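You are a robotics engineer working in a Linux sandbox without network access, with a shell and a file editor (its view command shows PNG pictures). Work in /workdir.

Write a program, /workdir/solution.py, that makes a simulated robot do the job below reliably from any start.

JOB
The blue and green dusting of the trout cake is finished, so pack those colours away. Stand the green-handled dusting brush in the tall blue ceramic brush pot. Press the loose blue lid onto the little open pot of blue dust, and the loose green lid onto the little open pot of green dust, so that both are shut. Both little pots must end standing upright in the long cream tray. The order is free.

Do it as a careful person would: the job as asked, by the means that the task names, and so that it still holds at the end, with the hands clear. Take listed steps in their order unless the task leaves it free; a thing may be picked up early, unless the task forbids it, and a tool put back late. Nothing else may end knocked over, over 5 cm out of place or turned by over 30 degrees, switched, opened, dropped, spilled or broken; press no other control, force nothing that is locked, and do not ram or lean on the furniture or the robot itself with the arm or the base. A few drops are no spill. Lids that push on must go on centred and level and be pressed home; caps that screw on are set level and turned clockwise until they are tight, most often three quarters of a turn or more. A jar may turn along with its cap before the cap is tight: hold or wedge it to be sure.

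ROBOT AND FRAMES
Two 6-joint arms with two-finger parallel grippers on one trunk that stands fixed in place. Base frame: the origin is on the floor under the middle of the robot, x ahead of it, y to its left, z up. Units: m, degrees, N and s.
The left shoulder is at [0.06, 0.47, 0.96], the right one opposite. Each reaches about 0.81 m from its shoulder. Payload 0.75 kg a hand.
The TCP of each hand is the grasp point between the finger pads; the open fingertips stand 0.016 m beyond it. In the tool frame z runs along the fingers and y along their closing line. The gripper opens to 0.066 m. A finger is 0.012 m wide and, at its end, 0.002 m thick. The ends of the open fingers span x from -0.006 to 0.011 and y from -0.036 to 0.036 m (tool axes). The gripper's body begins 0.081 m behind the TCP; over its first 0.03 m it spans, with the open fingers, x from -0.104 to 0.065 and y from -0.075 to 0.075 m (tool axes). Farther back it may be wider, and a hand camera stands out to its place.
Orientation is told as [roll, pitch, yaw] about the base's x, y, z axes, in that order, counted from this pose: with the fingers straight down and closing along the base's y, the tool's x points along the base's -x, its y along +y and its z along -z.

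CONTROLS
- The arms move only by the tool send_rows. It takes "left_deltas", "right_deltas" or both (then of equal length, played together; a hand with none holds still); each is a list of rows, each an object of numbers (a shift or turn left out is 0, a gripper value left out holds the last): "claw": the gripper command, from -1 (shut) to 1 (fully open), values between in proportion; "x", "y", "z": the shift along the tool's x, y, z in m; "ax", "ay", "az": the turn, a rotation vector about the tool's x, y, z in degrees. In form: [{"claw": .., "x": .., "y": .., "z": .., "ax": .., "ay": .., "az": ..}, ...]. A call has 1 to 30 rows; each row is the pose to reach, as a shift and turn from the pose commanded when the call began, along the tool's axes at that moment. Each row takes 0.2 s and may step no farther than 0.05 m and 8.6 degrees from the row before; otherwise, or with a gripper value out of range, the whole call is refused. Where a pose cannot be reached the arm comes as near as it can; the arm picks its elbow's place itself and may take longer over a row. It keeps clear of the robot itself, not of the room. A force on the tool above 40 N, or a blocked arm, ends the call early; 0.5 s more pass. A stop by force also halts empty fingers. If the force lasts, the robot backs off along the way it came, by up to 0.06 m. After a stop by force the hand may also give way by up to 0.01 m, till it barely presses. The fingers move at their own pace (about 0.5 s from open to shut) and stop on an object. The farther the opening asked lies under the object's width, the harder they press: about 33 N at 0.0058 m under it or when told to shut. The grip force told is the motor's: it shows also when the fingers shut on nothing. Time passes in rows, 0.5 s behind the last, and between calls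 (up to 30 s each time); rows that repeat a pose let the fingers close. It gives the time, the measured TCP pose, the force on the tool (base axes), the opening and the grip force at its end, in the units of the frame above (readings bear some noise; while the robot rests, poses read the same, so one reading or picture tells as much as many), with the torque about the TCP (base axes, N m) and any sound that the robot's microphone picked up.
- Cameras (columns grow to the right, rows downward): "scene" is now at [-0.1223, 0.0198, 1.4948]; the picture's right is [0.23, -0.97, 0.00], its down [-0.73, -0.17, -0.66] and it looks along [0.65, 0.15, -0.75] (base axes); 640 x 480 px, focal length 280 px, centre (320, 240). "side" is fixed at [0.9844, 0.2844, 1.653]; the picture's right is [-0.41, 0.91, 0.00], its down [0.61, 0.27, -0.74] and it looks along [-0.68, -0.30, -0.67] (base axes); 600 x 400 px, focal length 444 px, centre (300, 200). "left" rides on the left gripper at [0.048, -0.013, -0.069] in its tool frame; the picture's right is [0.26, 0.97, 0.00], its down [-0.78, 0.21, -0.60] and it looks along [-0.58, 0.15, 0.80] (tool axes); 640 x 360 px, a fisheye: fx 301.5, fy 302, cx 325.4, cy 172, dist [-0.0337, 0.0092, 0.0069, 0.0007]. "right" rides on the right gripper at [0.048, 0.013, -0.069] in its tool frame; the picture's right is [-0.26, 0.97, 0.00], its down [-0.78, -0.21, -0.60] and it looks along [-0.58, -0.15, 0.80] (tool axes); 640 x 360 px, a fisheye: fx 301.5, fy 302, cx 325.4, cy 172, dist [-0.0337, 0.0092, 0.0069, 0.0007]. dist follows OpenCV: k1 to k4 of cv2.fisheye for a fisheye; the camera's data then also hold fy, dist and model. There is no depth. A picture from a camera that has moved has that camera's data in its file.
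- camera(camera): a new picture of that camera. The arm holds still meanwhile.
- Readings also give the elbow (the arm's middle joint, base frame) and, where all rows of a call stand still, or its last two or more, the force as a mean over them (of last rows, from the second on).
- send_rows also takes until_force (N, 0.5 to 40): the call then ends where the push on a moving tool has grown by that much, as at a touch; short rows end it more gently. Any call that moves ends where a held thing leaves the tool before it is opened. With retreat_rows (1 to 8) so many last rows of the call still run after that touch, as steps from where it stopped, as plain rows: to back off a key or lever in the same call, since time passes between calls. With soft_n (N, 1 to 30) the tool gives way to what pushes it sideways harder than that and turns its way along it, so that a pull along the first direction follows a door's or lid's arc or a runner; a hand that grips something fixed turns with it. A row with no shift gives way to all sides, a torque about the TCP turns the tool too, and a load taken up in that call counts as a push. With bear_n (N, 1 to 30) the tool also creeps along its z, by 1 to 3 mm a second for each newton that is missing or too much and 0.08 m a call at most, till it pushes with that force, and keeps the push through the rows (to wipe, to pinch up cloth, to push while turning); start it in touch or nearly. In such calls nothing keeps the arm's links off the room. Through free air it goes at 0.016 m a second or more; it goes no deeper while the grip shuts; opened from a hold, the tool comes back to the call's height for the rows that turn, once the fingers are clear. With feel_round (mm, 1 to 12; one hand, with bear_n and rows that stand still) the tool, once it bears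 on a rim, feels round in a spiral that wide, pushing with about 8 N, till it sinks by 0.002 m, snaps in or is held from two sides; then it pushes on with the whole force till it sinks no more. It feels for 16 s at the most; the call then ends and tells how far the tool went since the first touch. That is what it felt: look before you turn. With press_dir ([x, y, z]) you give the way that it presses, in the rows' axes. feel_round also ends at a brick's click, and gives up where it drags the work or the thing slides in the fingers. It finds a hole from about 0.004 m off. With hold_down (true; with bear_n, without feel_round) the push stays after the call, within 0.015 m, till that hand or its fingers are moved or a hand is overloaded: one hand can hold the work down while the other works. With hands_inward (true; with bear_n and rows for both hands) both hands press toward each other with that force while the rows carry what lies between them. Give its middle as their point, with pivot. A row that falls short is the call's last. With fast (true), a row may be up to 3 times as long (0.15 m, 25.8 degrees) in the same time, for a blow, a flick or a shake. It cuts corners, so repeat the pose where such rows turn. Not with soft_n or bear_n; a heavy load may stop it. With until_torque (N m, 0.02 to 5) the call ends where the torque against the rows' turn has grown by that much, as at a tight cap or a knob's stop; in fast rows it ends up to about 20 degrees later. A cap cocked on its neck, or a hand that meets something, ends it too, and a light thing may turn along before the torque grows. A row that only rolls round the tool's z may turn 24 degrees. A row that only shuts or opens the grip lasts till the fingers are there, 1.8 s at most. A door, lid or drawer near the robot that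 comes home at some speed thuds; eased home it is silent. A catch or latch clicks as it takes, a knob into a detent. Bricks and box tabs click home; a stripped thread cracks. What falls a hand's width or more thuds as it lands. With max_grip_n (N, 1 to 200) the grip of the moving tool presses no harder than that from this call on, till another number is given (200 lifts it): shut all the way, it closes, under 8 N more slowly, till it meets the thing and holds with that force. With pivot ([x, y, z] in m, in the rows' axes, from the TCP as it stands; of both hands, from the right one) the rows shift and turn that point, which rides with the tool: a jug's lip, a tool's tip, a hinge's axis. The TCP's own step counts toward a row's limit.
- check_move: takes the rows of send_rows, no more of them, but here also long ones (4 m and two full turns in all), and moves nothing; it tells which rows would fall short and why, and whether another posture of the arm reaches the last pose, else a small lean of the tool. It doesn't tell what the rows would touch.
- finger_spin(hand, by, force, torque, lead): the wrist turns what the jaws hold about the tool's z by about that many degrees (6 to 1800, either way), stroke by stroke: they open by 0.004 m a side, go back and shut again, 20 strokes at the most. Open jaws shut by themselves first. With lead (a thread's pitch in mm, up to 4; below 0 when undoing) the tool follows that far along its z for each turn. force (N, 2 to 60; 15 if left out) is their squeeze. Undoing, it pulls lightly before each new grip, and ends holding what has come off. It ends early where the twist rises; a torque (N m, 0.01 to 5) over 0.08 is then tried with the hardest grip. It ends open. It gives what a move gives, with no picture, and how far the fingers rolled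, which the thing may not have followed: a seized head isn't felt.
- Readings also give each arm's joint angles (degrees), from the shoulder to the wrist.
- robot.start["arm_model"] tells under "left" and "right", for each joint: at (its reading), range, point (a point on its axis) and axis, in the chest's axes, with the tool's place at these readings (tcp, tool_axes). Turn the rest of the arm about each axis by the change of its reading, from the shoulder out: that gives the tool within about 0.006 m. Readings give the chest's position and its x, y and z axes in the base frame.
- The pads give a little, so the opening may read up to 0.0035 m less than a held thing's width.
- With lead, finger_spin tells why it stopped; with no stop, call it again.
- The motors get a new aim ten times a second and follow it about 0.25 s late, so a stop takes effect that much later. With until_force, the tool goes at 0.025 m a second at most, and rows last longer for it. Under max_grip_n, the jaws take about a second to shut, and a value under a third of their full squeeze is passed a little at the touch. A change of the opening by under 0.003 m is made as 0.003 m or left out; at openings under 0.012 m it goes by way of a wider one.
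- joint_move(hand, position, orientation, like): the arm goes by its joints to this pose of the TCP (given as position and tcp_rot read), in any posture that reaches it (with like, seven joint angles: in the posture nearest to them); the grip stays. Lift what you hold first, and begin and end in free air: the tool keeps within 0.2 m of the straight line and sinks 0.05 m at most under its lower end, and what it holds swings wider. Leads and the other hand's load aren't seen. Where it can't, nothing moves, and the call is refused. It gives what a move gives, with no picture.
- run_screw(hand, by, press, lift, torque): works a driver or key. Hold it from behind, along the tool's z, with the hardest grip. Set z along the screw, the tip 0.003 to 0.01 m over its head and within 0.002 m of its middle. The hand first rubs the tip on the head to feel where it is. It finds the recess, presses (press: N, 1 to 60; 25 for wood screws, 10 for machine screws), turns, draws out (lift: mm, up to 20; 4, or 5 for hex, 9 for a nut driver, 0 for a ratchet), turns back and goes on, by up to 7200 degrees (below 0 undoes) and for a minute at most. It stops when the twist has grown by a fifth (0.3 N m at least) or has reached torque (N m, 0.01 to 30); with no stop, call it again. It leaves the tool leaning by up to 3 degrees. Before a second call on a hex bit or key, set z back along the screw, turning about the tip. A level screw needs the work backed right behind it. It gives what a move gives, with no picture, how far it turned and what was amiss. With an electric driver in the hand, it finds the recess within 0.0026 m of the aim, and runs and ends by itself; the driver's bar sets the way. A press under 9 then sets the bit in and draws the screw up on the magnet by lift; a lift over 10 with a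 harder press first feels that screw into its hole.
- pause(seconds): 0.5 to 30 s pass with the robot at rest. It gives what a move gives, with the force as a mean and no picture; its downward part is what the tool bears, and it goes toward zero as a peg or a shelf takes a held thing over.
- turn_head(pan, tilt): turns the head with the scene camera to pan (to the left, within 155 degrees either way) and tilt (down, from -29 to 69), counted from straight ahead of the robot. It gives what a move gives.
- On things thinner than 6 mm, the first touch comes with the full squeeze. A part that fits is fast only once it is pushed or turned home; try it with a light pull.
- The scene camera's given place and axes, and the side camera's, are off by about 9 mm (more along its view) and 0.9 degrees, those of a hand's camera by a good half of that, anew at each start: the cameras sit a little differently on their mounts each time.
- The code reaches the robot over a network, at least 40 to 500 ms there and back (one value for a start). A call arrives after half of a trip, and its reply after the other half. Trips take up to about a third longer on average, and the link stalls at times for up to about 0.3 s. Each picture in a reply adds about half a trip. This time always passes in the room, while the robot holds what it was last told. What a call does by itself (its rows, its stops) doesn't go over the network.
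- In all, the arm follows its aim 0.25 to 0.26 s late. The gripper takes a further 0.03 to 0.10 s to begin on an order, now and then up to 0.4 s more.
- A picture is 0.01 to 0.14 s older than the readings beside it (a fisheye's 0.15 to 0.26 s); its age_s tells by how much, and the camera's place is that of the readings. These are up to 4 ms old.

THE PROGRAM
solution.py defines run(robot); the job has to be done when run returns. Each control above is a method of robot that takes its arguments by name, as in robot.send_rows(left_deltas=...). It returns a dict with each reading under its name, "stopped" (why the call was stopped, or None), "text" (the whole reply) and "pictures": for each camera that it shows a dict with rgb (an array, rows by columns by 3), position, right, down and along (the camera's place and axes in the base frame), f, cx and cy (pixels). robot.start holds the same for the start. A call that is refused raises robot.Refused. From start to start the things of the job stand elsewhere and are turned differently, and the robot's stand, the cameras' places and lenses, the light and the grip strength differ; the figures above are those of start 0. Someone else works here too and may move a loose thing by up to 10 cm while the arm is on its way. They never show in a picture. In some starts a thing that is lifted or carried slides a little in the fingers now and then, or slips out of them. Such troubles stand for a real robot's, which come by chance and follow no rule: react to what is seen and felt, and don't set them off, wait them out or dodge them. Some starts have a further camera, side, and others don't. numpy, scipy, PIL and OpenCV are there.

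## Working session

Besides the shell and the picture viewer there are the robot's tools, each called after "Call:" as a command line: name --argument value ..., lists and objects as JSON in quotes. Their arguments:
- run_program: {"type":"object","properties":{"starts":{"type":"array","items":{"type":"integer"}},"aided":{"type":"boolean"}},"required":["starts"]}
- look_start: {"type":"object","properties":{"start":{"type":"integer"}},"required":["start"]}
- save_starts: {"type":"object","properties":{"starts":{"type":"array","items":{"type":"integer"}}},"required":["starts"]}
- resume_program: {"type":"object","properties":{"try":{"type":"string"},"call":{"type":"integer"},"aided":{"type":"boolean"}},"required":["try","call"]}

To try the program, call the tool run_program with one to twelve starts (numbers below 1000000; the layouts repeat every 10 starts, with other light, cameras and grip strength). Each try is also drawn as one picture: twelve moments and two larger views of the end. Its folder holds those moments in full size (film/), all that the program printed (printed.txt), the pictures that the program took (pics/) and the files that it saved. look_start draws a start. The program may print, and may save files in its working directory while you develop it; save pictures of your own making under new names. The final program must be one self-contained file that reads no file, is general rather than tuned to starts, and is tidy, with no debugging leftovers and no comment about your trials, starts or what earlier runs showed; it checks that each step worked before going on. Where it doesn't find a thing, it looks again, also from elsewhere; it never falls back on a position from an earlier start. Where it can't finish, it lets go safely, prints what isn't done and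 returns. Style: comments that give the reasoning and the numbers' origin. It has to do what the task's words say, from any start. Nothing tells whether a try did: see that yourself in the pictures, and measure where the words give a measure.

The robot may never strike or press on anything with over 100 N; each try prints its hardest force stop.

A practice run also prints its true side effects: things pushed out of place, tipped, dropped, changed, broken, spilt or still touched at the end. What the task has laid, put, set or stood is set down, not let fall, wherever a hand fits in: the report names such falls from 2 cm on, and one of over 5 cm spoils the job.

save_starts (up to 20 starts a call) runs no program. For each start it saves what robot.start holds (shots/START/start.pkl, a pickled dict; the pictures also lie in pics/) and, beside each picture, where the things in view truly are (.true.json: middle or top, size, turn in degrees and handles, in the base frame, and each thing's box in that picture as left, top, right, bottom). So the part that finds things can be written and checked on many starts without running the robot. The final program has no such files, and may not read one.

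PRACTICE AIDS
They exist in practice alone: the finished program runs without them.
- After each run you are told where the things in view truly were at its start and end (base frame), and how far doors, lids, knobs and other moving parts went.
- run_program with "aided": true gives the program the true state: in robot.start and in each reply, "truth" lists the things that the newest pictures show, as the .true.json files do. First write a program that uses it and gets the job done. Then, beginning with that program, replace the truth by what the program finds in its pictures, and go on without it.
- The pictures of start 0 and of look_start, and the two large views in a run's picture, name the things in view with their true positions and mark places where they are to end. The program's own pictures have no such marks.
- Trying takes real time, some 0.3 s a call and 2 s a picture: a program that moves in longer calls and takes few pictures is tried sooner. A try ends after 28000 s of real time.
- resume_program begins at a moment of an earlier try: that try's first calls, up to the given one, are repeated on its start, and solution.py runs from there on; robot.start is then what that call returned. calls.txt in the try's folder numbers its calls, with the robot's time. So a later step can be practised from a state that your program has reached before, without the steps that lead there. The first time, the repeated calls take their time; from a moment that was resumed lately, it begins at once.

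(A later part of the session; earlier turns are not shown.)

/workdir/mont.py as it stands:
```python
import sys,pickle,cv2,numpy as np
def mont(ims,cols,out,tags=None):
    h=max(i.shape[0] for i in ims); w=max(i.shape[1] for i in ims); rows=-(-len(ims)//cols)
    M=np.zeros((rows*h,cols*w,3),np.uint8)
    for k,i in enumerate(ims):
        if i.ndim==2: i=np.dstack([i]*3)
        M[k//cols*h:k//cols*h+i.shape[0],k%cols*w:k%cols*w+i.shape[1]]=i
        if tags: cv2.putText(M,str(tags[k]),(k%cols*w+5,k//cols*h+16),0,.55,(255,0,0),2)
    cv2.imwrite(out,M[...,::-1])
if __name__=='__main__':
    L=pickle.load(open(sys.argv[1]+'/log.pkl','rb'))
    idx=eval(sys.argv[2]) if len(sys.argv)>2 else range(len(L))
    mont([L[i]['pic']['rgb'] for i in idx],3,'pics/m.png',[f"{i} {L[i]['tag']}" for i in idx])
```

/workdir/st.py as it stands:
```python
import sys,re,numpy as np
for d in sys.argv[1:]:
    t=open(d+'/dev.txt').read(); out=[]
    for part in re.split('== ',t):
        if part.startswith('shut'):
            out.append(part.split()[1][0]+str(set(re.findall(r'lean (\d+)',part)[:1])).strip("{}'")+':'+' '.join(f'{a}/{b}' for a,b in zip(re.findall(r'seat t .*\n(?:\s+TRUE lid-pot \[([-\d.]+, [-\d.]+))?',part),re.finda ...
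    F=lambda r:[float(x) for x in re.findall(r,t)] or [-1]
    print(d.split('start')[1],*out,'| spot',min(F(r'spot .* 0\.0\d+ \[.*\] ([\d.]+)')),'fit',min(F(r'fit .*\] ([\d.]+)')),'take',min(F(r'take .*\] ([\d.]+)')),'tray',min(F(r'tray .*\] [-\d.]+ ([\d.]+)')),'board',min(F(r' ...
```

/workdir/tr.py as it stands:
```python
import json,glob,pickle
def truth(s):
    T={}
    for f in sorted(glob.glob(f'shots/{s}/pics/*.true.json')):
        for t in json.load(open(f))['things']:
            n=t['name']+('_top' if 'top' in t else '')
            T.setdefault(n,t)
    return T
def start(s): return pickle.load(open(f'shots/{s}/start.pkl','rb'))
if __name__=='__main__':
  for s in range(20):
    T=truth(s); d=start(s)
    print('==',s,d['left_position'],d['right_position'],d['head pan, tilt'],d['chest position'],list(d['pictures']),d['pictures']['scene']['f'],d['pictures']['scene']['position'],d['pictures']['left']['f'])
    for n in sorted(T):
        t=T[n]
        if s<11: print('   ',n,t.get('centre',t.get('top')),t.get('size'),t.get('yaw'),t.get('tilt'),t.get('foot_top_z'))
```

```bash
cd /workdir && cat src/e_big.py src/f_bench.py
```

```text
# ---------------------------------------------------------------------------- board, tray, brush and its pot

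# Lengths, widths and heights (m) of the things, as measured.
BOARD_SIZE = (0.508, 0.378)
TRAY_SIZE, TRAY_HEIGHT, TRAY_FLOOR = (0.215, 0.115), 0.014, 0.003
JAR_RADIUS, JAR_HEIGHT, JAR_FLOOR = 0.035, 0.105, 0.009  # "jar" is the tall brush pot
BRUSH_LENGTH, HANDLE_LENGTH, HANDLE_HEIGHT = 0.205, 0.125, 0.005


class Block:
    """A level rectangle, grown by radius, that fills the room from the worktop up to its top."""

    def __init__(self, top, yaw=0.0, size=(0.0, 0.0), radius=0.0):
        self.top, self.yaw, self.half, self.radius = top, yaw, np.array(size) / 2, radius
        self.axes = turn(UP, yaw)

    def beside(self, points):
        """How far outside its outline points lie, seen from above; negative inside."""
        out = abs((points - self.top) @ self.axes[:, :2]) - self.half
        return np.linalg.norm(out.clip(0), axis=-1) + out.max(-1).clip(None, 0) - self.radius

    def distance(self, points):
        beside, above = self.beside(points), points[..., 2] - self.top[2]
        return np.hypot(beside.clip(0), above.clip(0)) + np.maximum(beside, above).clip(None, 0)

    def hides(self, view, points):
        rays = view.place - points
        rays = rays * (self.top[2] - points[..., 2:]) / rays[..., 2:]
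        return np.any([self.beside(points + rays * share) < 0.006 for share in np.linspace(0, 1, 5)], axis=0)


def level_map(feature, views, grid, blocks=()):
    """The mean of a feature over the views that see each grid point; and whether any does."""
    total, count = 0, 0
    for view in views:
        seen = view.sees(grid)
        for block in blocks:
            seen &= ~block.hides(view, grid)
        seen = ndimage.binary_erosion(seen, iterations=2)
        if seen.any():
            total = total + feature(sample(view.log, view.project(grid)), seen) * seen[..., None]
            count = count + seen[..., None]
    if not np.any(count):
        raise Trouble("no picture shows the place")
    return np.dstack([total / np.maximum(count, 1), count > 0]).astype(np.float32)


def best_match(field, grid, stamp, reach, yaws, allowed=True):
    """Slide and turn a stamp (a function of its own x and y) over a map: best middle, yaw and score."""
    offsets = square_grid(np.zeros(3), reach, grid[1, 0, 0] - grid[0, 0, 0])
    field = np.pad(field, [(len(offsets) // 2,) * 2] * 2 + [(0, 0)])

    def match(yaw):
        scores = cv2.matchTemplate(field, stamp(offsets @ turn(UP, yaw)).astype(np.float32), cv2.TM_CCORR)
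        scores = scores * allowed
        return scores.max(), yaw, scores.argmax()

    _, rough, _ = max(map(match, yaws))
    score, yaw, cell = max(map(match, rough + np.linspace(-0.75, 0.75, 7) * (yaws[1] - yaws[0])))
    return grid.reshape(-1, 3)[cell], yaw, score


def find_rectangle(views, grid, size, walled=False, blocks=(), yaws=np.arange(0, 180, 2), allowed=True):
    """A pale rectangle on the beige worktop, at the grid's height, and how well (0 to 1) it shows."""
    shape, step = Block(np.zeros(3), size=size), grid[1, 0, 0] - grid[0, 0, 0]

    def edges_paleness_grooves(log, seen):
        blue = cv2.GaussianBlur(log[..., 2], (0, 0), 0.6)
        slope = np.dstack(np.gradient(blue))
        slope /= np.maximum(np.linalg.norm(slope, axis=2, keepdims=True), 0.06 if walled else 0.15)
        pale = (blue - np.percentile(blue[seen], 40)) / 0.25 - 0.4  # most of what is seen is worktop
        groove = ndimage.black_tophat(log.mean(2), 5) / 0.08 - 0.3
        return np.dstack([slope, pale.clip(0, 1), groove.clip(0, 1)])

    def stamp(points):
        # Hidden parts don't count; parts in sight that lack their edge count against. The tray is
        # told from a paper's corner by being pale inside only, and by the shade on its walls.
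        beside = shape.beside(points)
        bands = np.clip(1 - abs(beside) / step, 0, 1), beside < -0.02, abs(beside - 0.015) < 0.007, abs(beside) < 0.014
        line, inside, outside, wall = (band / band.sum() for band in bands)
        return np.dstack([unit(-np.dstack(np.gradient(beside))) * line[..., None], walled * (0.6 * inside - outside),
                          walled * 2 * wall, -0.1 * line - walled * (0.6 * inside + 0.5 * line)])

    field = level_map(edges_paleness_grooves, views, grid, blocks)
    middle, yaw, score = best_match(field, grid, stamp, np.hypot(*size) / 2 + 0.022, yaws, allowed)
    return Block(middle, yaw, size), score


def jar_scores(view, _, feet):
    """How much (0 to 1) the upper half of a cylinder over each foot point is bluer than what is round it.

    Both flanks and the far rim must show. Differences are used, since a colour cast can turn its blue grey.
    """
    away = unit((feet - view.place) * [1, 1, 0])[..., None, None, :]
    angles = np.radians([[-100] * 4, [-45, -15, 15, 45], [100] * 4])[..., None]
    flank = [0.06, 0.075, 0.09, 0.1]
    middles = feet[..., None, None, :] + UP * np.array([flank, [JAR_HEIGHT - 0.001] * 4, flank])[..., None]
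    spokes = JAR_RADIUS * (away * np.cos(angles) + np.cross(UP, away) * np.sin(angles))
    core, inside, outside = (sample(view.log, view.project(middles + spokes * share)) for share in (0.3, 0.84, 1.12))
    edge = np.clip((inside - outside) @ [-1, 0, 1] / 0.3, 0, 1).mean(-1).min(-1)
    hue = np.clip(tint(core - outside, "blue") / 0.08, 0, 1).mean((-1, -2))  # the trout is teal, not blue
    return edge * hue * view.sees(feet + UP * 0.08)


def greenness(log):
    return log[..., 1] - (log[..., 0] + log[..., 2]) / 2


def handle_shows(view, end, bristles):
    """Whether the brush's green handle lies there and ends at its ferrule: within 4 mm sideways, 15 mm along."""
    along = HANDLE_LENGTH + np.linspace(-0.033, 0.027, 21)
    across = heading(bristles + 90) * np.linspace(-0.012, 0.012, 13)[:, None]
    green = greenness(sample(view.log, view.project(end + heading(bristles) * along[:, None, None] + across)))
    shows = green[:, 5:8].max(1) - np.minimum(green[:, 0], green[:, -1]) > 0.15
    print('handle', shows.astype(int)) #dev
    return (shows == (along < HANDLE_LENGTH - 0.001)).mean() > 0.75


def find_brush(views, centre, half, blocks=()):
    """The lying brush: its handle's tip, the heading of its bristles, and how well (0 to 1) it shows."""
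    step = 0.002

    def ridges(log, _):
        # Top hats keep only what is thinner than 25 and 45 mm: the green handle, the brown bristles.
        green = ndimage.white_tophat(greenness(log), 13)
        dark = ndimage.black_tophat(log[..., 1], 23)
        return np.dstack([np.clip(green / 0.15 - 0.3, 0, 1), np.clip(dark / 0.4 - 0.4, 0, 1)])

    def stamp(points):
        along, across = points[..., 0] + BRUSH_LENGTH / 2, abs(points[..., 1])

        def patch(first, last, width):
            inside = (along > first) & (along < last) & (across < width / 2)
            return inside / inside.sum()

        green = 0.7 * patch(0, HANDLE_LENGTH, 0.006) - 0.2 * patch(HANDLE_LENGTH, 0.16, 0.006)
        return np.dstack([green, 0.3 * patch(0.178, 0.203, 0.014), 0 * along])

    grid = square_grid(centre, half, step)
    middle, yaw, score = best_match(level_map(ridges, views, grid, blocks), grid, stamp,
                                    BRUSH_LENGTH / 2 + step, np.arange(0, 360, 4))
    return middle - heading(yaw) * BRUSH_LENGTH / 2, yaw, score


# ---------------------------------------------------------------------------- what one arm knows of the bench

# Poses round the little pots from which the arm is calibrated: m ahead, left and over the
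# worktop, then yaw and lean. They differ in every joint, so that each offset shows.
SURVEY = [(-0.20, 0.00, 0.26, 0, 0), (-0.26, 0.05, 0.28, -10, -8), (-0.16, 0.10, 0.22, -30, 10),
          (-0.13, 0.06, 0.19, -20, 22), (-0.16, 0.00, 0.19, 0, 30), (-0.13, -0.07, 0.19, 25, 22),
          (-0.18, -0.12, 0.22, 35, 5), (-0.26, -0.06, 0.19, 10, 20), (-0.17, 0.00, 0.19, 0, 0)]
PARKED = np.array([0.24, 0.0, 0.2])  # from the shoulder: clear of the bench and out of the head's view


def hand_points(opening, camera_side):
    """Points on the hand, from the fingertips in tool axes, as measured in the head's pictures of it."""
    fingers = [(x, y, -back) for back in np.arange(0, 0.05, 0.008)
               for x, y in ((-0.009 - 0.36 * back, 0.002), (-0.004, 0.002 + 0.3 * back),
                            (0.001 + 0.2 * back, 0.002 + 0.44 * back), (0.001 + 0.2 * back, 0))]
    fingers += itertools.product((-0.036, 0.024), (0.008, 0.029), [-0.07])
    rail = itertools.product((-0.032, 0.019), np.linspace(-0.078, 0.078, 9), (-0.091, -0.117))
    camera = [(x, y * camera_side, z) for x, z in ((0.059, -0.102), (0.046, -0.089)) for y in (0.002, 0.028)]
    bracket = itertools.product((-0.07, -0.11), (-0.026, 0.026), (-0.11, -0.16))
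    wrist = [spoke * 0.048 - UP * back for spoke in ring(8) for back in (0.17, 0.22)]
    return np.array([(x, side * (opening / 2 + y), z) for x, y, z in fingers for side in (-1, 1)]
                    + [*rail, *camera, *bracket, *wrist])


class Small:
    """A lid or a little pot: how it looks, and where its foot was last seen."""

    def __init__(self, colour, kind, foot):
        self.colour, self.foot, self.seen = colour, foot, False
        self.become(kind)

    def become(self, kind):
        self.kind = kind
        self.scores, self.outline, self.radius, self.height = {
            "lid": (lid_scores, LID_OUTLINE, LID_RADIUS, LID_HEIGHT),
            "open pot": (pot_scores, POT_OUTLINE, POT_RADIUS, POT_HEIGHT),
            "shut pot": (shut_pot_scores, SHUT_POT_OUTLINE, LID_RADIUS, SHUT_LID + LID_HEIGHT)}[kind]

    def fit(self, views, *start):
        return fit_outline(views, self.outline, self.colour, *start)

    def __str__(self):
        return f"the {self.colour} {self.kind}"


class Bench:
    """Where things are, as one arm's own camera sees them; and ways among them."""

    def __init__(self, arm, spot, jar, earlier):
        """spot and jar are rough places of the little pots and the jar; earlier is the last Bench, if any."""
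        self.arm = arm
        self.top = TOP_GUESS
        self.board = self.tray = None
        self.brush_up = bool(earlier) and earlier.brush_up
        self.jar = Block(at_height(jar, self.top + JAR_HEIGHT), radius=JAR_RADIUS)
        self.pots = {colour: Small(colour, earlier.pots[colour].kind if earlier else "open pot", spot)
                     for colour in BLUENESS}
        self.lids = {colour: Small(colour, "lid", spot) for colour, pot in self.pots.items() if pot.kind == "open pot"}
        self.load = np.zeros((0, 3))  # points on what the hand holds, like hand_points
        self.survey(spot)

    def survey(self, spot):
        """Calibrate the arm and get a first idea of where everything is."""
        arm, ahead = self.arm, self.arm.towards(spot)
        fingers, views = [], []
        for *place, yaw, lean in SURVEY:
            self.visit(at_height(spot, self.top) + turn(UP, ahead) @ place, hand_axes(ahead + yaw, lean))
            if not views:
                for opening in (0.02, 0.045, OPEN):
                    arm.grip(opening)
                    fingers.append(arm.look())
            views.append(arm.look())
        views += self.overview(self.jar.top, 0.15) + self.overview((self.jar.top + spot) / 2, 0.1)
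        calibrate_mount(arm, fingers + views[2::2])
        for view in views:
            mask_fingers(arm, view)
        self.top = calibrate_joints(arm, views)
        print('top', self.top, arm.side, np.degrees(arm.offsets).round(1), arm.mount.round(1)) #dev
        self.survey_views = views
        self.find_board(views, spot)
        self.sight_jar(views, 0.1)
        self.sight_tray(views, spot, 0.25)
        for thing in [*self.pots.values(), *self.lids.values()]:
            foot, score = self.spot_small(thing, views, spot, 0.2)
            if score > 0.35:
                thing.foot, thing.seen = foot, True

    # Room to move

    def blocks(self, ignored=()):
        blocks = [Block(UP * self.top, size=(4, 4)), self.jar]
        if self.brush_up:
            blocks.append(Block(at_height(self.jar.top, self.top + BRUSH_LENGTH), radius=0.08))
        if self.board:
            # The trout's body lies along the middle of its board and is 0.08 m high.
            blocks += [self.board, Block(self.board.top + UP * 0.08, self.board.yaw, (0.18, 0), 0.06)]
        if self.tray:
            for axis, size in ((0, (0, TRAY_SIZE[1])), (1, (TRAY_SIZE[0], 0))):
                wall = self.tray.axes[:, axis] * (self.tray.half[axis] - 0.003)
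                blocks += [Block(self.tray.top + side * wall, self.tray.yaw, size, 0.003) for side in (-1, 1)]
        return blocks + [Block(thing.foot + UP * thing.height, radius=thing.radius)
                         for thing in [*self.pots.values(), *self.lids.values()] if thing.seen and thing not in ignored]

    def clearance(self, poses, opening=None, ignored=()):
        """The least distance to anything else at each (tip, axes): of the hand as it is, or of an empty one this open."""
        own = hand_points(opening or self.arm.opening, self.arm.camera_side)
        own = own if opening else np.r_[own, self.load]
        points = np.array([tip + own @ axes.T for tip, axes, *_ in poses])
        return np.min([block.distance(points) for block in self.blocks(ignored)], axis=(0, 2))

    def on_surface(self, points):
        """The points, set on the board, the tray's floor or the worktop."""
        z = self.top + (TRAY_FLOOR * (self.tray.beside(points) < 0) if self.tray else 0)
        z = np.where(self.board.beside(points) < 0, self.board.top[2], z)
        return points * [1, 1, 0] + UP * z[..., None]

    def travel(self, tip, axes):
        """Go to a pose by the lowest way that is clear, so that what slips has not far to fall."""
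        arm = self.arm
        goal = arm.solve(tip, axes)
        if goal is None:
            raise Trouble(f"{np.round(tip, 3)} is out of the {arm.side} arm's reach")
        rooms = self.clearance([(arm.tip, arm.axes), (tip, axes)])
        low, high = sorted([arm.tip[2], tip[2]])
        for z in np.r_[low, high + np.arange(0, 0.2, 0.015)]:
            over_start, over_goal = arm.raised(arm.joints, max(z - arm.tip[2], 0)), arm.raised(goal, max(z - tip[2], 0))
            path = arm.swing(over_start, over_goal, 0.015)
            if self.clearance([arm.true_pose(joints) for joints in path]).min() > min(0.01, *rooms - 0.001):
                break
        stops = [arm.joints, over_start, over_goal, goal]
        arm.follow([joints for a, b in zip(stops, stops[1:]) if (a != b).any() for joints in arm.swing(a, b, 0.025)], True)

    def clear_over(self, tip, axes, room):
        """The lowest place over tip where the hand has that much room."""
        while self.clearance([(tip, axes)])[0] < room:
            tip = tip + UP * 0.005
        return tip

    def visit(self, tip, axes, nearest=None):
        """Go near a pose for a look: as high as the things below need, as leaning and drawn back as the reach needs.

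        The picture ends 0.02 m behind the fingers' line, so they lean only while the nearest point to be shown stays in it.
        """
        for _ in range(100):
            tip = self.clear_over(tip, axes, 0.02)
            if self.arm.solve(tip, axes) is not None:
                break
            leaning = turn(axes[:, 1], -2) @ axes
            if nearest is not None and (nearest - tip) @ leaning[:, 0] < 0.02 and lean_of(leaning) < 41:
                axes = leaning
            else:
                easy = self.arm.shoulder + turn(UP, self.arm.towards(tip)) @ PARKED
                tip = tip + unit(at_height(easy, min(easy[2], tip[2])) - tip) * 0.01
        self.travel(tip, axes)

    def withdraw(self):
        self.visit(self.arm.shoulder + PARKED, FINGERS_DOWN)

    # Looking

    def overview(self, spot, half):
        """Pictures from above of all within half of a spot; the fingers hide another part in each."""
        views = []
        for side in (-1, 0, 1):
            yaw = self.arm.towards(spot) + 25 * side
            self.visit(spot + turn(UP, yaw) @ [-0.1 - half / 2, -half / 2 * side, 0.12 + half / 2], hand_axes(yaw, 0),
                       spot - heading(yaw) * half)
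            views.append(self.arm.look())
        return views

    def close_ups(self, spot, half=0.02):
        """The same from near by and from far round the spot, since the lamp glares in one direction."""
        views = []
        for aside in (-25, 5, 35):
            yaw = self.arm.towards(spot) + aside
            self.visit(spot + (UP - heading(yaw) * 2 / 3) * (0.055 + half), hand_axes(yaw, 12), spot - heading(yaw) * half)
            views.append(self.arm.look())
        return views

    def find_board(self, views, spot):
        """Coarsely, since its far edges may seem to lie a centimetre off. The spot lies on it."""
        grid = square_grid(at_height(spot, self.top + BOARD_HEIGHT), 0.56, 0.008)
        self.board, score = find_rectangle(views, grid, BOARD_SIZE, allowed=apart(grid, spot) < 0.33)
        print('board', mm(self.board.top), self.board.yaw, round(score, 2)) #dev
        if score < 0.15:
            raise Trouble("the cake board was not found")
        self.follow_board(views, spot)

    def follow_board(self, views, near):
        """Its turntable turns at the lightest touch, about a point 0.05 m from its middle."""
        grid = square_grid(at_height((near + self.board.top) / 2, self.board.top[2]), 0.27, 0.003)
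        board, score = find_rectangle(views, grid, BOARD_SIZE, yaws=self.board.yaw + np.arange(-12, 13, 1.5),
                                      allowed=apart(grid, self.board.top) < 0.016)
        print('board', mm(board.top), board.yaw, round(score, 2)) #dev
        if score > 0.12:
            self.board = board

    def spot_small(self, thing, views, near, half):
        """The likeliest foot of a small thing within half of a place, and its score."""
        grid = self.on_surface(square_grid(near, half, 0.002).reshape(-1, 3))
        free = self.jar.beside(grid) > 0.01
        for pot in self.pots.values():
            if pot.seen and pot is not thing:
                atop = (apart(grid, pot.foot) < POT_RADIUS) & (thing.kind == "lid")  # a lid may have slipped onto it
                grid[atop, 2] = pot.foot[2] + pot.height - 0.001
                free &= atop | (apart(grid, pot.foot) > 0.027)
        foot, score = search(thing.scores, views, thing.colour, grid, free)
        print('  spot', thing, half, mm(foot), round(score, 2)) #dev
        return foot, score

    def sight(self, thing, views, near, level=None):
        """Find a small thing near a place in close pictures, at a level if that is known. Tells whether it is there."""
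        foot, score = self.spot_small(thing, views, near, 0.03)
        foot, share = thing.fit(views, at_height(foot, level or foot[2]), 0.008, 0.0002 if level else 0.002)
        print('  fit', thing, mm(foot), round(share, 2), 'view', views[0].n) #dev
        if score > 0.35 and share > 0.55:
            thing.foot, thing.seen = foot, True
            return True
        return False

    def locate(self, thing):
        """Look closely where a small thing was last seen; if it is gone, search ever wider."""
        near = thing.foot
        for half in (0, 0.15, 0.3):
            if half:
                near, _ = self.spot_small(thing, self.overview(thing.foot, half), thing.foot, half)
            if self.sight(thing, self.close_ups(near), near):
                return
            thing.seen = False
        raise Trouble(f"{thing} was not found")

    def sight_tray(self, views, near, half):
        """Much of it lies under the board, so another place must show clearly better than the known one."""
        grid, blocks = square_grid(at_height(near, self.top + TRAY_HEIGHT), half + 0.13, 0.003), [self.board, self.jar]
        tray, score = find_rectangle(views, grid, TRAY_SIZE, True, blocks, allowed=apart(grid, near) < half)
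        print('tray', mm(tray.top), tray.yaw, round(score, 2), 'view', views[0].n) #dev
        if self.tray:
            known, its_score = find_rectangle(views, grid, TRAY_SIZE, True, blocks, self.tray.yaw + np.arange(-2, 3, 2),
                                              apart(grid, self.tray.top) < 0.007)
            print('  known', mm(known.top), known.yaw, round(its_score, 2)) #dev
            if its_score * (1.2 if abs(wrapped(tray.yaw - known.yaw, 180)) < 45 else 1.5) > score:
                tray, score = known, 1.5 * its_score
        if score > 0.25:
            self.tray = tray
        return score > 0.25

    def tray_floor(self):
        """Places on the tray's floor that the board does not overhang, and the room round a pot at each."""
        places = square_grid(np.zeros(3), 0.1, 0.006).reshape(-1, 3) @ self.tray.axes.T
        places = places + at_height(self.tray.top, self.top + TRAY_FLOOR)
        rooms = np.minimum(-self.tray.beside(places) - 0.004, self.board.beside(places) - 0.002) - LID_RADIUS
        if rooms.max() < 0.002:
            raise Trouble("the board covers the tray")
        return places[rooms >= 0.002], rooms[rooms >= 0.002]

    def locate_tray(self):
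        """Returns the pictures that show it."""
        near = self.tray_floor()[0].mean(0) if self.tray else self.pots["blue"].foot
        views = self.close_ups(near, 0.125)
        for half in (0.18, 0.3):
            self.follow_board(views, near)
            if self.sight_tray(views, near, half):
                return views
            views = views + self.overview(near, half)
        raise Trouble("the tray was not found")

    def spot_jar(self, views, half, least=0.25):
        """The jar's foot, or None if it does not show within half of where it was."""
        foot, _ = search(jar_scores, views, None, square_grid(at_height(self.jar.top, self.top), half, 0.005))
        grid = square_grid(foot, 0.012, 0.001).reshape(-1, 3)
        scores = rate(jar_scores, views, None, grid)
        print('jar', mm(grid[scores >= 0.85 * scores.max()].mean(0)), round(scores.max(), 2), 'view', views[0].n) #dev
        return grid[scores >= 0.85 * scores.max()].mean(0) if scores.max() > least else None  # the peak is flat

    def sight_jar(self, views, half):
        foot = self.spot_jar(views, half)
        if foot is not None:
            self.jar.top = foot + UP * JAR_HEIGHT
        return foot is not None

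    def locate_jar(self):
        """Returns the pictures that show it."""
        for half in (0.15, 0.35):
            views = self.overview(self.jar.top - UP * JAR_HEIGHT / 2, half)
            if self.sight_jar(views, half):
                return views
        raise Trouble("the brush pot was not found")
```

```bash
cd /workdir && cat off.py exp.py exp2.py; ls runs | tail -40
```

```text
import glob,pickle,time,sys
exec(''.join(open(f).read() for f in sorted(glob.glob('/workdir/src/*.py'))))
from mont import mont
from tr import truth,start
np.set_printoptions(precision=4,suppress=True,linewidth=200)
class Fake:
    def __init__(s,st): s.start=st
    def camera(s,camera): return {'pictures':{camera:s.pic}}
def old(s,side,idx):
    r=Fake(start(s)); a=Arm(r,side); L=pickle.load(open(f'runs/004_start{s}/log.pkl','rb')); V=[]
    for i in idx:
        l=L[i]; a.read({side+'_joint angles':l['q'],side+'_position':l['p'],side+'_tcp_rot':Rot.from_matrix(l['R']@FINGERS_DOWN).as_euler('xyz',degrees=True),side+'_gripper_width':l['w'],side+'_force':[0,0,0]}); r.pic=l['pic']; V.append(a.look())
    return a,V
def ortho(v,c,half,step):
    G=square_grid(c,half,step)[::-1,::-1]; return sample(v.rgb,v.project(G))*v.sees(G)[...,None]
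def poly(im,uv,col,s=1,closed=True):
    cv2.polylines(im,[np.round(((uv+.5)*s-.5)*16).astype(np.int32)],closed,col,1,cv2.LINE_AA,4)
def dots(im,uv,col,s=1,r=1):
    for u in np.reshape(uv,(-1,2)): cv2.circle(im,tuple(int(x) for x in np.clip(np.round((u+.5)*s-.5),-9,9999)),r,col,-1)
def crop(v,X,half=60,s=4,draw=()):
    c=np.round(v.project(X)).astype(int); im=cv2.warpAffine(v.rgb,np.float32([[s,0,(half-c[0])*s+(s-1)/2],[0,s,(half-c[1])*s+(s-1)/2]]),(int(2*half*s),)*2,flags=cv2.INTER_CUBIC)
    for P,col in draw: dots(im,v.project(P)-c+half,col,s)
    return np.ascontiguousarray(im[::-1,::-1])
def load(d):
    L,st=pickle.load(open(d+'/log.pkl','rb')); r=Fake(st); arms={s:Arm(r,s,st) for s in('left','right')}; V=[]
    for n,l in enumerate(L):
        if l['side'] in arms:
            a=arms[l['side']]; last=[k for k in L if k['side']==l['side']][-1]; a.offsets=np.r_[last['offsets'],0,0][:8]; a.mount=last['mount']; a.flange=last.get('flange',np.zeros(6)); a.joints=l['joints']; a.opening=l['opening']; r.pic=l['pic']; v=a.look(); v.arm=a; v.tip=a.tip; v.tool=a.axes
        else: v=View(l['pic'])
        v.tag=l['tag']; v.n=n; v.side=l['side']; v.time=l.get('time'); v.truth=l.get('truth'); V.append(v)
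    return V
def lastrun(s=None): return sorted(glob.glob('/workdir/runs/*_start'+('*' if s is None else str(s))))[-1]
S10=[10,1,12,3,14,15,6,7,8,9]
def sv(s):
    d=f'/workdir/runs/015_start{s}'; V=load(d); return V[0],V[3:],float(open(d+'/printed.txt').read().split()[1])
def alltruth(V):
    T={}
    for v in V:
        for t in (v.truth if isinstance(v.truth,list) else v.truth['things']): T.setdefault(t['name'],t)
    return T
def mm(x): return (np.asarray(x)*1e3).round(1).tolist()
def corners(b): return b.top+np.array([[1,1,0],[1,-1,0],[-1,-1,0],[-1,1,0]])*np.r_[b.half,0]@b.axes.T
import os
def sv(s):
    d=f'/workdir/runs/015_start{s}'; V=load(d); a=V[3].arm
    if not os.path.exists(d+'/cal.pkl'):
        H=V[1:12]; calibrate_mount(a,H[:3]+H[4::2]); top=calibrate_joints(a,H[2:]); pickle.dump((a.mount,a.offsets,a.flange,top),open(d+'/cal.pkl','wb'))
    a.mount,a.offsets,a.flange,top=pickle.load(open(d+'/cal.pkl','rb'))
    for v in V[3:]: v.clear[:]=1; mask_fingers(a,v); a.locate(v)
    return V[0],V[3:],top


# test only: let go on purpose at chosen moments to exercise the recovery code
_travel=Packer.travel; _N=collections.Counter()
def _tr(s,tip,axes):
    import sys; f=sys._getframe(1); name=f.f_code.co_name; a=s.arm
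    key=name+str(getattr(f.f_locals.get('pot'),'colour',''))
    if s.taken_from: _N[key]+=1
    def drop():
        print('TEST drop',key,mm(a.tip[2]-s.top)); a.grip(a.opening+.008); a.grip(0)
    if s.taken_from and key in('stowgreen','stowblue','stand_brush') and _N[key]==1:
        fo=a.follow
        def half(path,learn): a.follow=fo; fo(path[:int(len(path)*{'stowgreen':.15,'stowblue':.8,'stand_brush':.4}[key])+1],learn)
        a.follow=half; _travel(s,tip,axes); drop(); raise Trouble('test drop')
    _travel(s,tip,axes)
    if key=='seatblue' and _N[key]==1: drop()
    if key=='seatgreen' and abs(axes[2,1])>.01 and not _N['g']: _N['g']=1; drop()
Packer.travel=_tr


# test only: press on a lid that is deliberately off centre
NUDGES=[(2.5,0,0),(-2.5,0,0),(0,2.2,0),(4,0,0),(0,0,0),(0,0,0),(-.7,0,0)]
_push=Arm.push
def _p2(a,j,n):
    _push(a,j,n)
    if n==4:
        for k in (8,14,20,25,30):
            if not a.snapped: _push(a,j,k)
        say(a,'FORCED',a.true_pose(j)[0]); tsay(a,'green'); tsay(a,'blue'); _push(a,j,4)
Arm.push=_p2
Packer.to_do=lambda s:{c:(s.shut,c) for c in('green','blue') if s.pots[c].kind=='open pot'}
021_start36
021_start37
021_start38
021_start39
023_start31
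026_start31
026_start32
026_start33
026_start37
026_start38
026_start40
026_start48
026_start55
027_start38
027_start41
027_start42
027_start43
027_start44
027_start45
027_start46
027_start47
027_start48
027_start49
028_start41
028_start42
028_start47
029_start50
029_start51
029_start52
029_start53
029_start54
029_start56
029_start57
029_start58
029_start59
029_start60
029_start61
029_start65
030_start44
030_start47
```

```bash
cd /workdir && python3 st.py runs/029_start* ; sed -n '/== shut/,/== stow/p' runs/029_start61/dev.txt | cut -c1-170 | head -90
```

```text
50 g14:/25.9 p20 b30:/25.8 p20 | spot 0.48 fit 0.77 take 0.65 tray 0.4 board 0.32 jar 0.57 brush 0.91 [(0), (558), (545)] touch 5
51 g10:/26.2 p14 b22:/25.8 p14 | spot 0.4 fit 0.8 take 0.71 tray 0.27 board 0.28 jar 0.69 brush 0.95 [(0), (578), (561)] touch 5
52 g10:/26.6 p30 b10:/25.8 /25.6 /27.9 /25.9 /29.5 /29.2 p b10:/28.5 p b10:/25.8 p20 | spot 0.38 fit 0.46 take 0.75 tray 0.54 board 0.22 jar 0.64 brush 0.9 [(277), (123), (0)] touch 7 Trouble: the blue lid would not go on. Trouble: the right arm was stopped: stopped in row 4 (right hand): the held thing left the tool; the commanded pose is now the measured one.
53 g18:/26.2 p14 b34:/25.8 p20 | spot 0.38 fit 0.73 take 0.6 tray 0.49 board 0.33 jar 0.56 brush 0.91 [(0), (545), (599)] touch 5
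54 g11:/27.7 /25.7 p14 b14:/26.0 p14 | spot 0.57 fit 0.79 take 0.74 tray 0.53 board 0.3 jar 0.58 brush 0.92 [(246), (524), (517)] touch 5
56 g10:/26.0 p25 b26:/26.3 p14 | spot 0.58 fit 0.78 take 0.74 tray 0.54 board 0.3 jar 0.63 brush 0.92 [(11), (557), (544)] touch 5
57 g22:/26.2 p20 b34:/26.0 p20 | spot 0.54 fit 0.76 take 0.59 tray 0.49 board 0.38 jar 0.68 brush 0.91 [(0), (589), (593)] touch 5
58 g30:/25.4 p25 b34:/25.9 p20 | spot 0.6 fit 0.75 take 0.7 tray 0.52 board 0.37 jar 0.06 brush 0.93 [(452), (641), (0)] touch 5
59 g10:/25.9 p14 b23:/26.0 p14 | spot 0.55 fit 0.71 take 0.67 tray 0.3 board 0.3 jar 0.6 brush 0.91 [(0), (560), (542)] touch 5
60 g14:/26.5 p20 b30:/26.0 p20 | spot 0.53 fit 0.78 take 0.7 tray 0.36 board 0.34 jar 0.35 brush 0.91 [(101), (499), (498)] touch 5
61 g10:/29.8 /27.8 /27.6 /27.6 /27.4 /27.5 p gset(): p gset(): p b22:/25.9 p20 gset(): p gset(): p g14:/26.1 p14 | spot 0.1 fit 0.46 take 0.53 tray 0.21 board 0.33 jar 0.65 brush 0.95 [(469), (561), (540)] touch 6 Trouble: the green lid would not go on. Trouble: the green lid was not found. Trouble: the green lid is not between the fingers. Trouble: the green lid was not found. Trouble: the green lid is not between the fingers.
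65 g10:/25.9 p14 b14:/26.0 /26.1 /27.8 /25.8 /28.1 /26.0 p b15:/25.6 /26.0 /26.3 /28.5 /26.0 /28.1 p b14:/25.7 p14 | spot 0.49 fit 0.68 take 0.73 tray 0.52 board 0.34 jar 0.62 brush 0.91 [(0), (587), (608)] touch 7 Trouble: the blue lid would not go on. Trouble: the blue lid would not go on.
== shut green 76.8
  spot the green open pot 0.03 [561.0, 309.0, 951.1] 0.62
  fit the green open pot [557.2, 311.3, 952.4] 0.95 view 21
  spot the green lid 0.03 [503.0, 337.0, 951.1] 0.91
  fit the green lid [503.1, 338.0, 951.9] 0.89 view 24
take the green lid [0.1, -0.1, -0.0] 0.88 view 27
   touch [1.5, -0.5, -0.3] 3.0
down t 125.1 [1.4, -0.2, -0.1] D [0.0, -0.2, -0.3, -0.0, -0.1, 0.2] F [-4.0, 1.0, 3.0] w 0.041 0.0
grip t 126.7 [0.0, 0.0, 0.0] D [0.1, -0.2, -0.3, -0.0, -0.1, 0.2] F [1.0, -1.0, 6.0] w 0.0327 32.6
held [0.8, 0.0, -0.3] [-0.6, -0.0, -0.0] 0.6 lean 10 view 28
held [-0.6, -0.0, -0.0] [1.0, -0.7, -0.4] 0.71 lean 12 view 29
  spot the green open pot 0.03 [557.2, 311.3, 951.1] 0.52
  fit the green open pot [558.4, 311.6, 951.9] 1.0 view 29
over 2 [3.4, 1.7, -21.0]
seat t 139.2 [1.2, -1.2, 5.1] D [-0.3, 0.1, -0.6, 0.4, 0.4, -0.2] F [-16.0, 4.0, -1.0] w 0.0323 33.0
push rise 29.8 t 141.4 [1.2, -1.2, 5.1] D [0.0, 0.1, -0.3, 0.0, 0.1, 0.0] F [-9.0, 4.0, 3.0] w 0.0323 32.6
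held [-0.6, -0.0, -0.0] [0.8, -0.6, -0.4] 0.76 lean 12 view 31
  spot the green open pot 0.03 [558.4, 311.6, 951.1] 0.51
  fit the green open pot [560.0, 311.5, 951.9] 1.0 view 31
over 2 [2.9, 0.6, -20.8]
seat t 151.3 [-0.0, 0.0, 3.4] D [-0.2, -0.0, -0.8, 0.4, -0.0, -0.0] F [-20.0, 6.0, -4.0] w 0.0323 33.1
push rise 27.8 t 153.5 [-0.5, -0.0, 3.1] D [0.1, 0.2, -0.5, -0.1, 0.2, 0.2] F [-9.0, 3.0, 2.0] w 0.0323 33.5
held [-0.6, -0.0, -0.0] [0.8, -0.6, -0.3] 0.75 lean 12 view 33
  spot the green open pot 0.03 [562.0, 313.5, 951.1] 0.53
  fit the green open pot [561.0, 311.7, 951.9] 0.99 view 33
over 2 [1.8, 1.5, -21.2]
seat t 163.2 [0.8, 0.9, 2.9] D [-0.0, 0.0, -0.0, 0.1, -0.2, 0.0] F [-14.0, 3.0, 1.0] w 0.0323 32.8
push rise 27.6 t 165.5 [1.1, 1.0, 2.9] D [0.0, 0.1, -0.2, -0.1, 0.1, 0.1] F [-13.0, 3.0, 2.0] w 0.0323 33.1
held [-0.6, -0.0, -0.0] [0.7, -0.6, -0.3] 0.79 lean 13 view 35
  spot the green open pot 0.03 [561.0, 309.7, 951.1] 0.52
  fit the green open pot [563.7, 312.3, 951.9] 1.0 view 35
over 2 [3.8, 2.1, -20.9]
seat t 177.2 [-1.8, 0.3, 3.0] D [-0.2, -0.0, 0.2, 0.3, -0.4, -0.0] F [0.0, -1.0, 8.0] w 0.0323 32.4
push rise 27.6 t 179.3 [-1.9, 0.3, 2.9] D [-0.0, 0.1, -0.2, 0.0, -0.0, 0.1] F [-11.0, 3.0, 2.0] w 0.0323 32.9
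held [-0.6, -0.0, -0.0] [0.7, -0.6, -0.3] 0.78 lean 12 view 37
  spot the green open pot 0.03 [565.7, 314.3, 951.1] 0.56
  fit the green open pot [563.5, 312.8, 951.9] 0.99 view 37
over 2 [1.0, 1.6, -21.6]
seat t 189.3 [-0.5, 0.9, 2.7] D [-0.2, -0.1, 0.1, 0.2, -0.3, -0.2] F [-5.0, 0.0, 5.0] w 0.0323 33.0
push rise 27.4 t 191.5 [-0.5, 1.1, 2.7] D [-0.0, 0.1, -0.2, 0.0, 0.1, -0.1] F [-4.0, 2.0, 6.0] w 0.0323 33.1
held [-0.6, -0.0, -0.0] [0.7, -0.6, -0.3] 0.78 lean 12 view 39
  spot the green open pot 0.03 [563.5, 310.8, 951.1] 0.58
  fit the green open pot [564.7, 314.0, 951.9] 0.99 view 39
over 2 [2.7, 1.6, -21.1]
seat t 201.4 [0.8, -0.3, 3.0] D [-0.0, -0.0, -0.9, -0.0, 0.1, 0.2] F [-18.0, 5.0, -3.0] w 0.0323 33.0
push rise 27.5 t 203.6 [0.6, 0.0, 2.8] D [0.0, 0.1, -0.2, 0.1, -0.0, -0.1] F [-7.0, 2.0, 3.0] w 0.0323 32.8
Trouble: the green lid would not go on.
While putting back: the left arm was stopped: stopped in row 7 (left hand): the held thing left the tool; the commanded pose is now the measured one.
== shut green 215.5
  spot the green open pot 0.03 [576.7, 316.0, 951.1] 0.59
  fit the green open pot [565.9, 313.6, 951.1] 0.87 view 41
  spot the green lid 0.03 [533.1, 320.0, 951.1] 0.14
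  fit the green lid [543.4, 316.3, 954.0] 0.48 view 44
  spot the green lid 0.15 [557.1, 312.0, 978.6] 0.57
  spot the green lid 0.03 [559.1, 316.0, 978.6] 0.67
  fit the green lid [564.7, 313.7, 974.3] 0.5 view 50
  spot the green lid 0.3 [555.1, 312.0, 978.6] 0.51
  spot the green lid 0.03 [563.1, 316.0, 978.6] 0.61
  fit the green lid [564.3, 313.6, 974.7] 0.48 view 56
Trouble: the green lid was not found.
== shut green 295.2
  spot the green open pot 0.03 [575.9, 311.6, 951.1] 0.6
  fit the green open pot [565.5, 313.8, 951.7] 0.86 view 59
  spot the green lid 0.03 [533.1, 324.0, 951.1] 0.1
  fit the green lid [543.3, 316.2, 954.2] 0.46 view 62
  spot the green lid 0.15 [557.1, 312.0, 979.2] 0.55
  spot the green lid 0.03 [563.1, 316.0, 979.2] 0.63
  fit the green lid [563.7, 313.5, 973.8] 0.51 view 68
  spot the green lid 0.3 [553.1, 312.0, 979.2] 0.55
  spot the green lid 0.03 [563.1, 316.0, 979.2] 0.63
  fit the green lid [563.8, 313.6, 974.2] 0.56 view 74
take the green lid [-0.5, -2.7, -0.0] 0.53 view 77
down t 378.0 [0.1, -0.2, 1.7] D [-0.1, -2.6, 0.2, 0.0, -0.3, -0.1] F [25.0, -10.0, 6.0] w 0.041 0.0
grip t 379.7 [0.0, 0.0, 0.0] D [-0.1, -2.5, 0.1, 0.0, -0.3, -0.1] F [16.0, -6.0, 1.0] w 0.0274 33.3
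Trouble: the green lid is not between the fingers.
== shut blue 389.1
  spot the blue open pot 0.03 [607.0, 229.0, 951.1] 0.9
  fit the blue open pot [610.8, 231.9, 952.4] 0.95 view 78
  spot the blue lid 0.03 [627.0, 283.0, 951.1] 0.93
  fit the blue lid [625.5, 282.6, 952.0] 0.88 view 81
take the blue lid [0.7, 0.4, -0.0] 0.96 view 84
   touch [0.7, 0.0, 0.4] 3.0
down t 423.0 [0.7, 0.1, 0.4] D [-0.0, -0.3, -0.3, -0.0, -0.0, 0.0] F [-2.0, 1.0, 4.0] w 0.0407 0.0
grip t 424.6 [0.0, 0.0, 0.0] D [0.0, -0.3, -0.3, -0.1, -0.0, 0.0] F [-4.0, 1.0, 4.0] w 0.0323 33.3
held [0.8, 0.0, 0.1] [-0.8, 0.1, 0.7] 0.84 lean 22 view 85
held [-0.8, 0.1, 0.7] [-0.4, -0.3, 0.4] 0.93 lean 24 view 86
  spot the blue open pot 0.03 [608.8, 229.9, 951.1] 0.87
  fit the blue open pot [612.9, 232.5, 952.0] 0.99 view 86
over 3 [2.7, 2.0, -21.4]
seat t 438.3 [-1.0, 0.2, 1.5] D [-0.1, -0.1, -1.1, 0.0, 0.3, 0.2] F [-16.0, 6.0, -2.0] w 0.0323 33.1
```

```bash
cd /workdir && cut -c1-190 runs/030_start47/dev.txt | sed -n '/== shut/,$p' | grep -v 'spot\|touch' | head -60
```

```text
== shut green 63.2
  fit the green open pot [637.7, 333.3, 956.2] 0.96 view 21
  fit the green lid [587.4, 367.0, 955.1] 0.97 view 24
take the green lid [0.4, -0.1, 0.0] 0.71 view 27
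down t 105.8 [-1.0, -0.0, 0.8] D [-0.0, -0.2, -0.1, 0.0, -0.2, -0.0] F [-14.0, 3.0, -1.0] w 0.0409 0.0
grip t 107.2 [0.0, 0.0, 0.0] D [-0.0, -0.2, -0.1, -0.0, -0.2, -0.0] F [-0.0, -1.0, 5.0] w 0.0324 32.8
held [-0.6, -0.0, 1.1] [-0.9, -0.1, 1.2] 0.71 lean 22 view 28
held [-0.9, -0.1, 1.2] [-0.6, -0.3, 0.9] 0.79 lean 24 view 29
  fit the green open pot [637.8, 333.1, 955.1] 0.98 view 29
over 3 [0.5, -0.5, -21.5]
seat t 119.3 [1.9, 0.5, 3.8] D [-0.2, 0.2, -0.4, 0.2, 0.1, -0.2] F [-7.0, 1.0, 5.0] w 0.0324 33.3
     TRUE lid-pot [1.9, 0.5, 17.0] 1 pot [0.629, 0.323, 0.969] 1 -0.0
FORCED t 129.1 [-2.0, -0.1, -4.3] D [-0.1, 2.7, 0.7, 0.1, 0.9, -0.1] F [5.0, -1.0, 24.0] w 0.0324 32.8 heard: snap
     TRUE lid-pot [0.0, 0.0, 13.0] 1 pot [0.629, 0.323, 0.969] 0 -0.2
     TRUE lid-pot [12.6, 51.3, -12.0] 0 pot [0.662, 0.235, 0.969] 0 -0.2
push rise 24.2 t 131.1 [0.7, 0.7, -0.4] D [-0.1, -0.1, -0.3, 0.1, -0.1, -0.1] F [-19.0, 4.0, -1.0] w 0.0324 32.6
     TRUE lid-pot [0.0, 0.0, 13.0] 1 pot [0.63, 0.323, 0.969] 0 0.1
== shut blue 136.8
  fit the blue open pot [673.8, 245.5, 954.9] 0.82 view 32
  fit the blue lid [695.7, 294.0, 956.0] 0.87 view 35
take the blue lid [-0.2, -0.1, -0.1] 0.9 view 38
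down t 166.7 [0.2, -0.2, 0.7] D [-0.0, -0.3, -0.3, -0.0, -0.1, 0.0] F [-8.0, 2.0, 2.0] w 0.041 0.0
grip t 168.0 [0.0, 0.0, 0.0] D [-0.0, -0.3, -0.3, -0.0, -0.1, 0.0] F [-9.0, 3.0, 2.0] w 0.0321 33.3
held [0.6, 0.0, 0.5] [0.2, -0.1, 0.8] 0.86 lean 38 view 39
held [0.2, -0.1, 0.8] [0.6, -0.4, 0.3] 0.95 lean 40 view 40
  fit the blue open pot [672.8, 246.1, 955.9] 0.94 view 40
over 3 [-0.2, 1.1, -20.7]
seat t 179.6 [2.1, 0.4, 3.6] D [-0.2, -0.1, -0.7, 0.3, 0.2, -0.1] F [-25.0, 8.0, -5.0] w 0.0321 33.0
     TRUE lid-pot [2.8, 1.0, 17.0] 0 pot [0.663, 0.235, 0.969] 0 0.1
FORCED t 189.4 [-3.8, -0.6, -6.1] D [-0.0, 2.9, 0.9, -0.2, 1.2, 0.2] F [-8.0, 2.0, 20.0] w 0.0321 32.9 heard: snap
     TRUE lid-pot [0.0, 0.0, 13.0] 0 pot [0.629, 0.324, 0.969] 0 -0.2
     TRUE lid-pot [0.0, 0.0, 13.0] 0 pot [0.662, 0.236, 0.969] 0 -0.2
push rise 22.6 t 191.4 [-0.4, 0.5, -2.0] D [0.0, -0.1, -0.3, -0.2, -0.5, 0.2] F [-18.0, 6.0, -0.0] w 0.0321 32.8
     TRUE lid-pot [-0.9, -0.3, 13.0] 0 pot [0.664, 0.236, 0.969] 0 0.2
== inspect_tray 197.1
board [687.3, 483.4, 955.1] 113.875 0.35
tray [674.6, 187.8, 921.1] 12.0 0.59 view 43
  known [674.6, 187.8, 921.1] 12.0 0.59
Both pots are shut and stand in the tray; the brush stands in its pot.
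```

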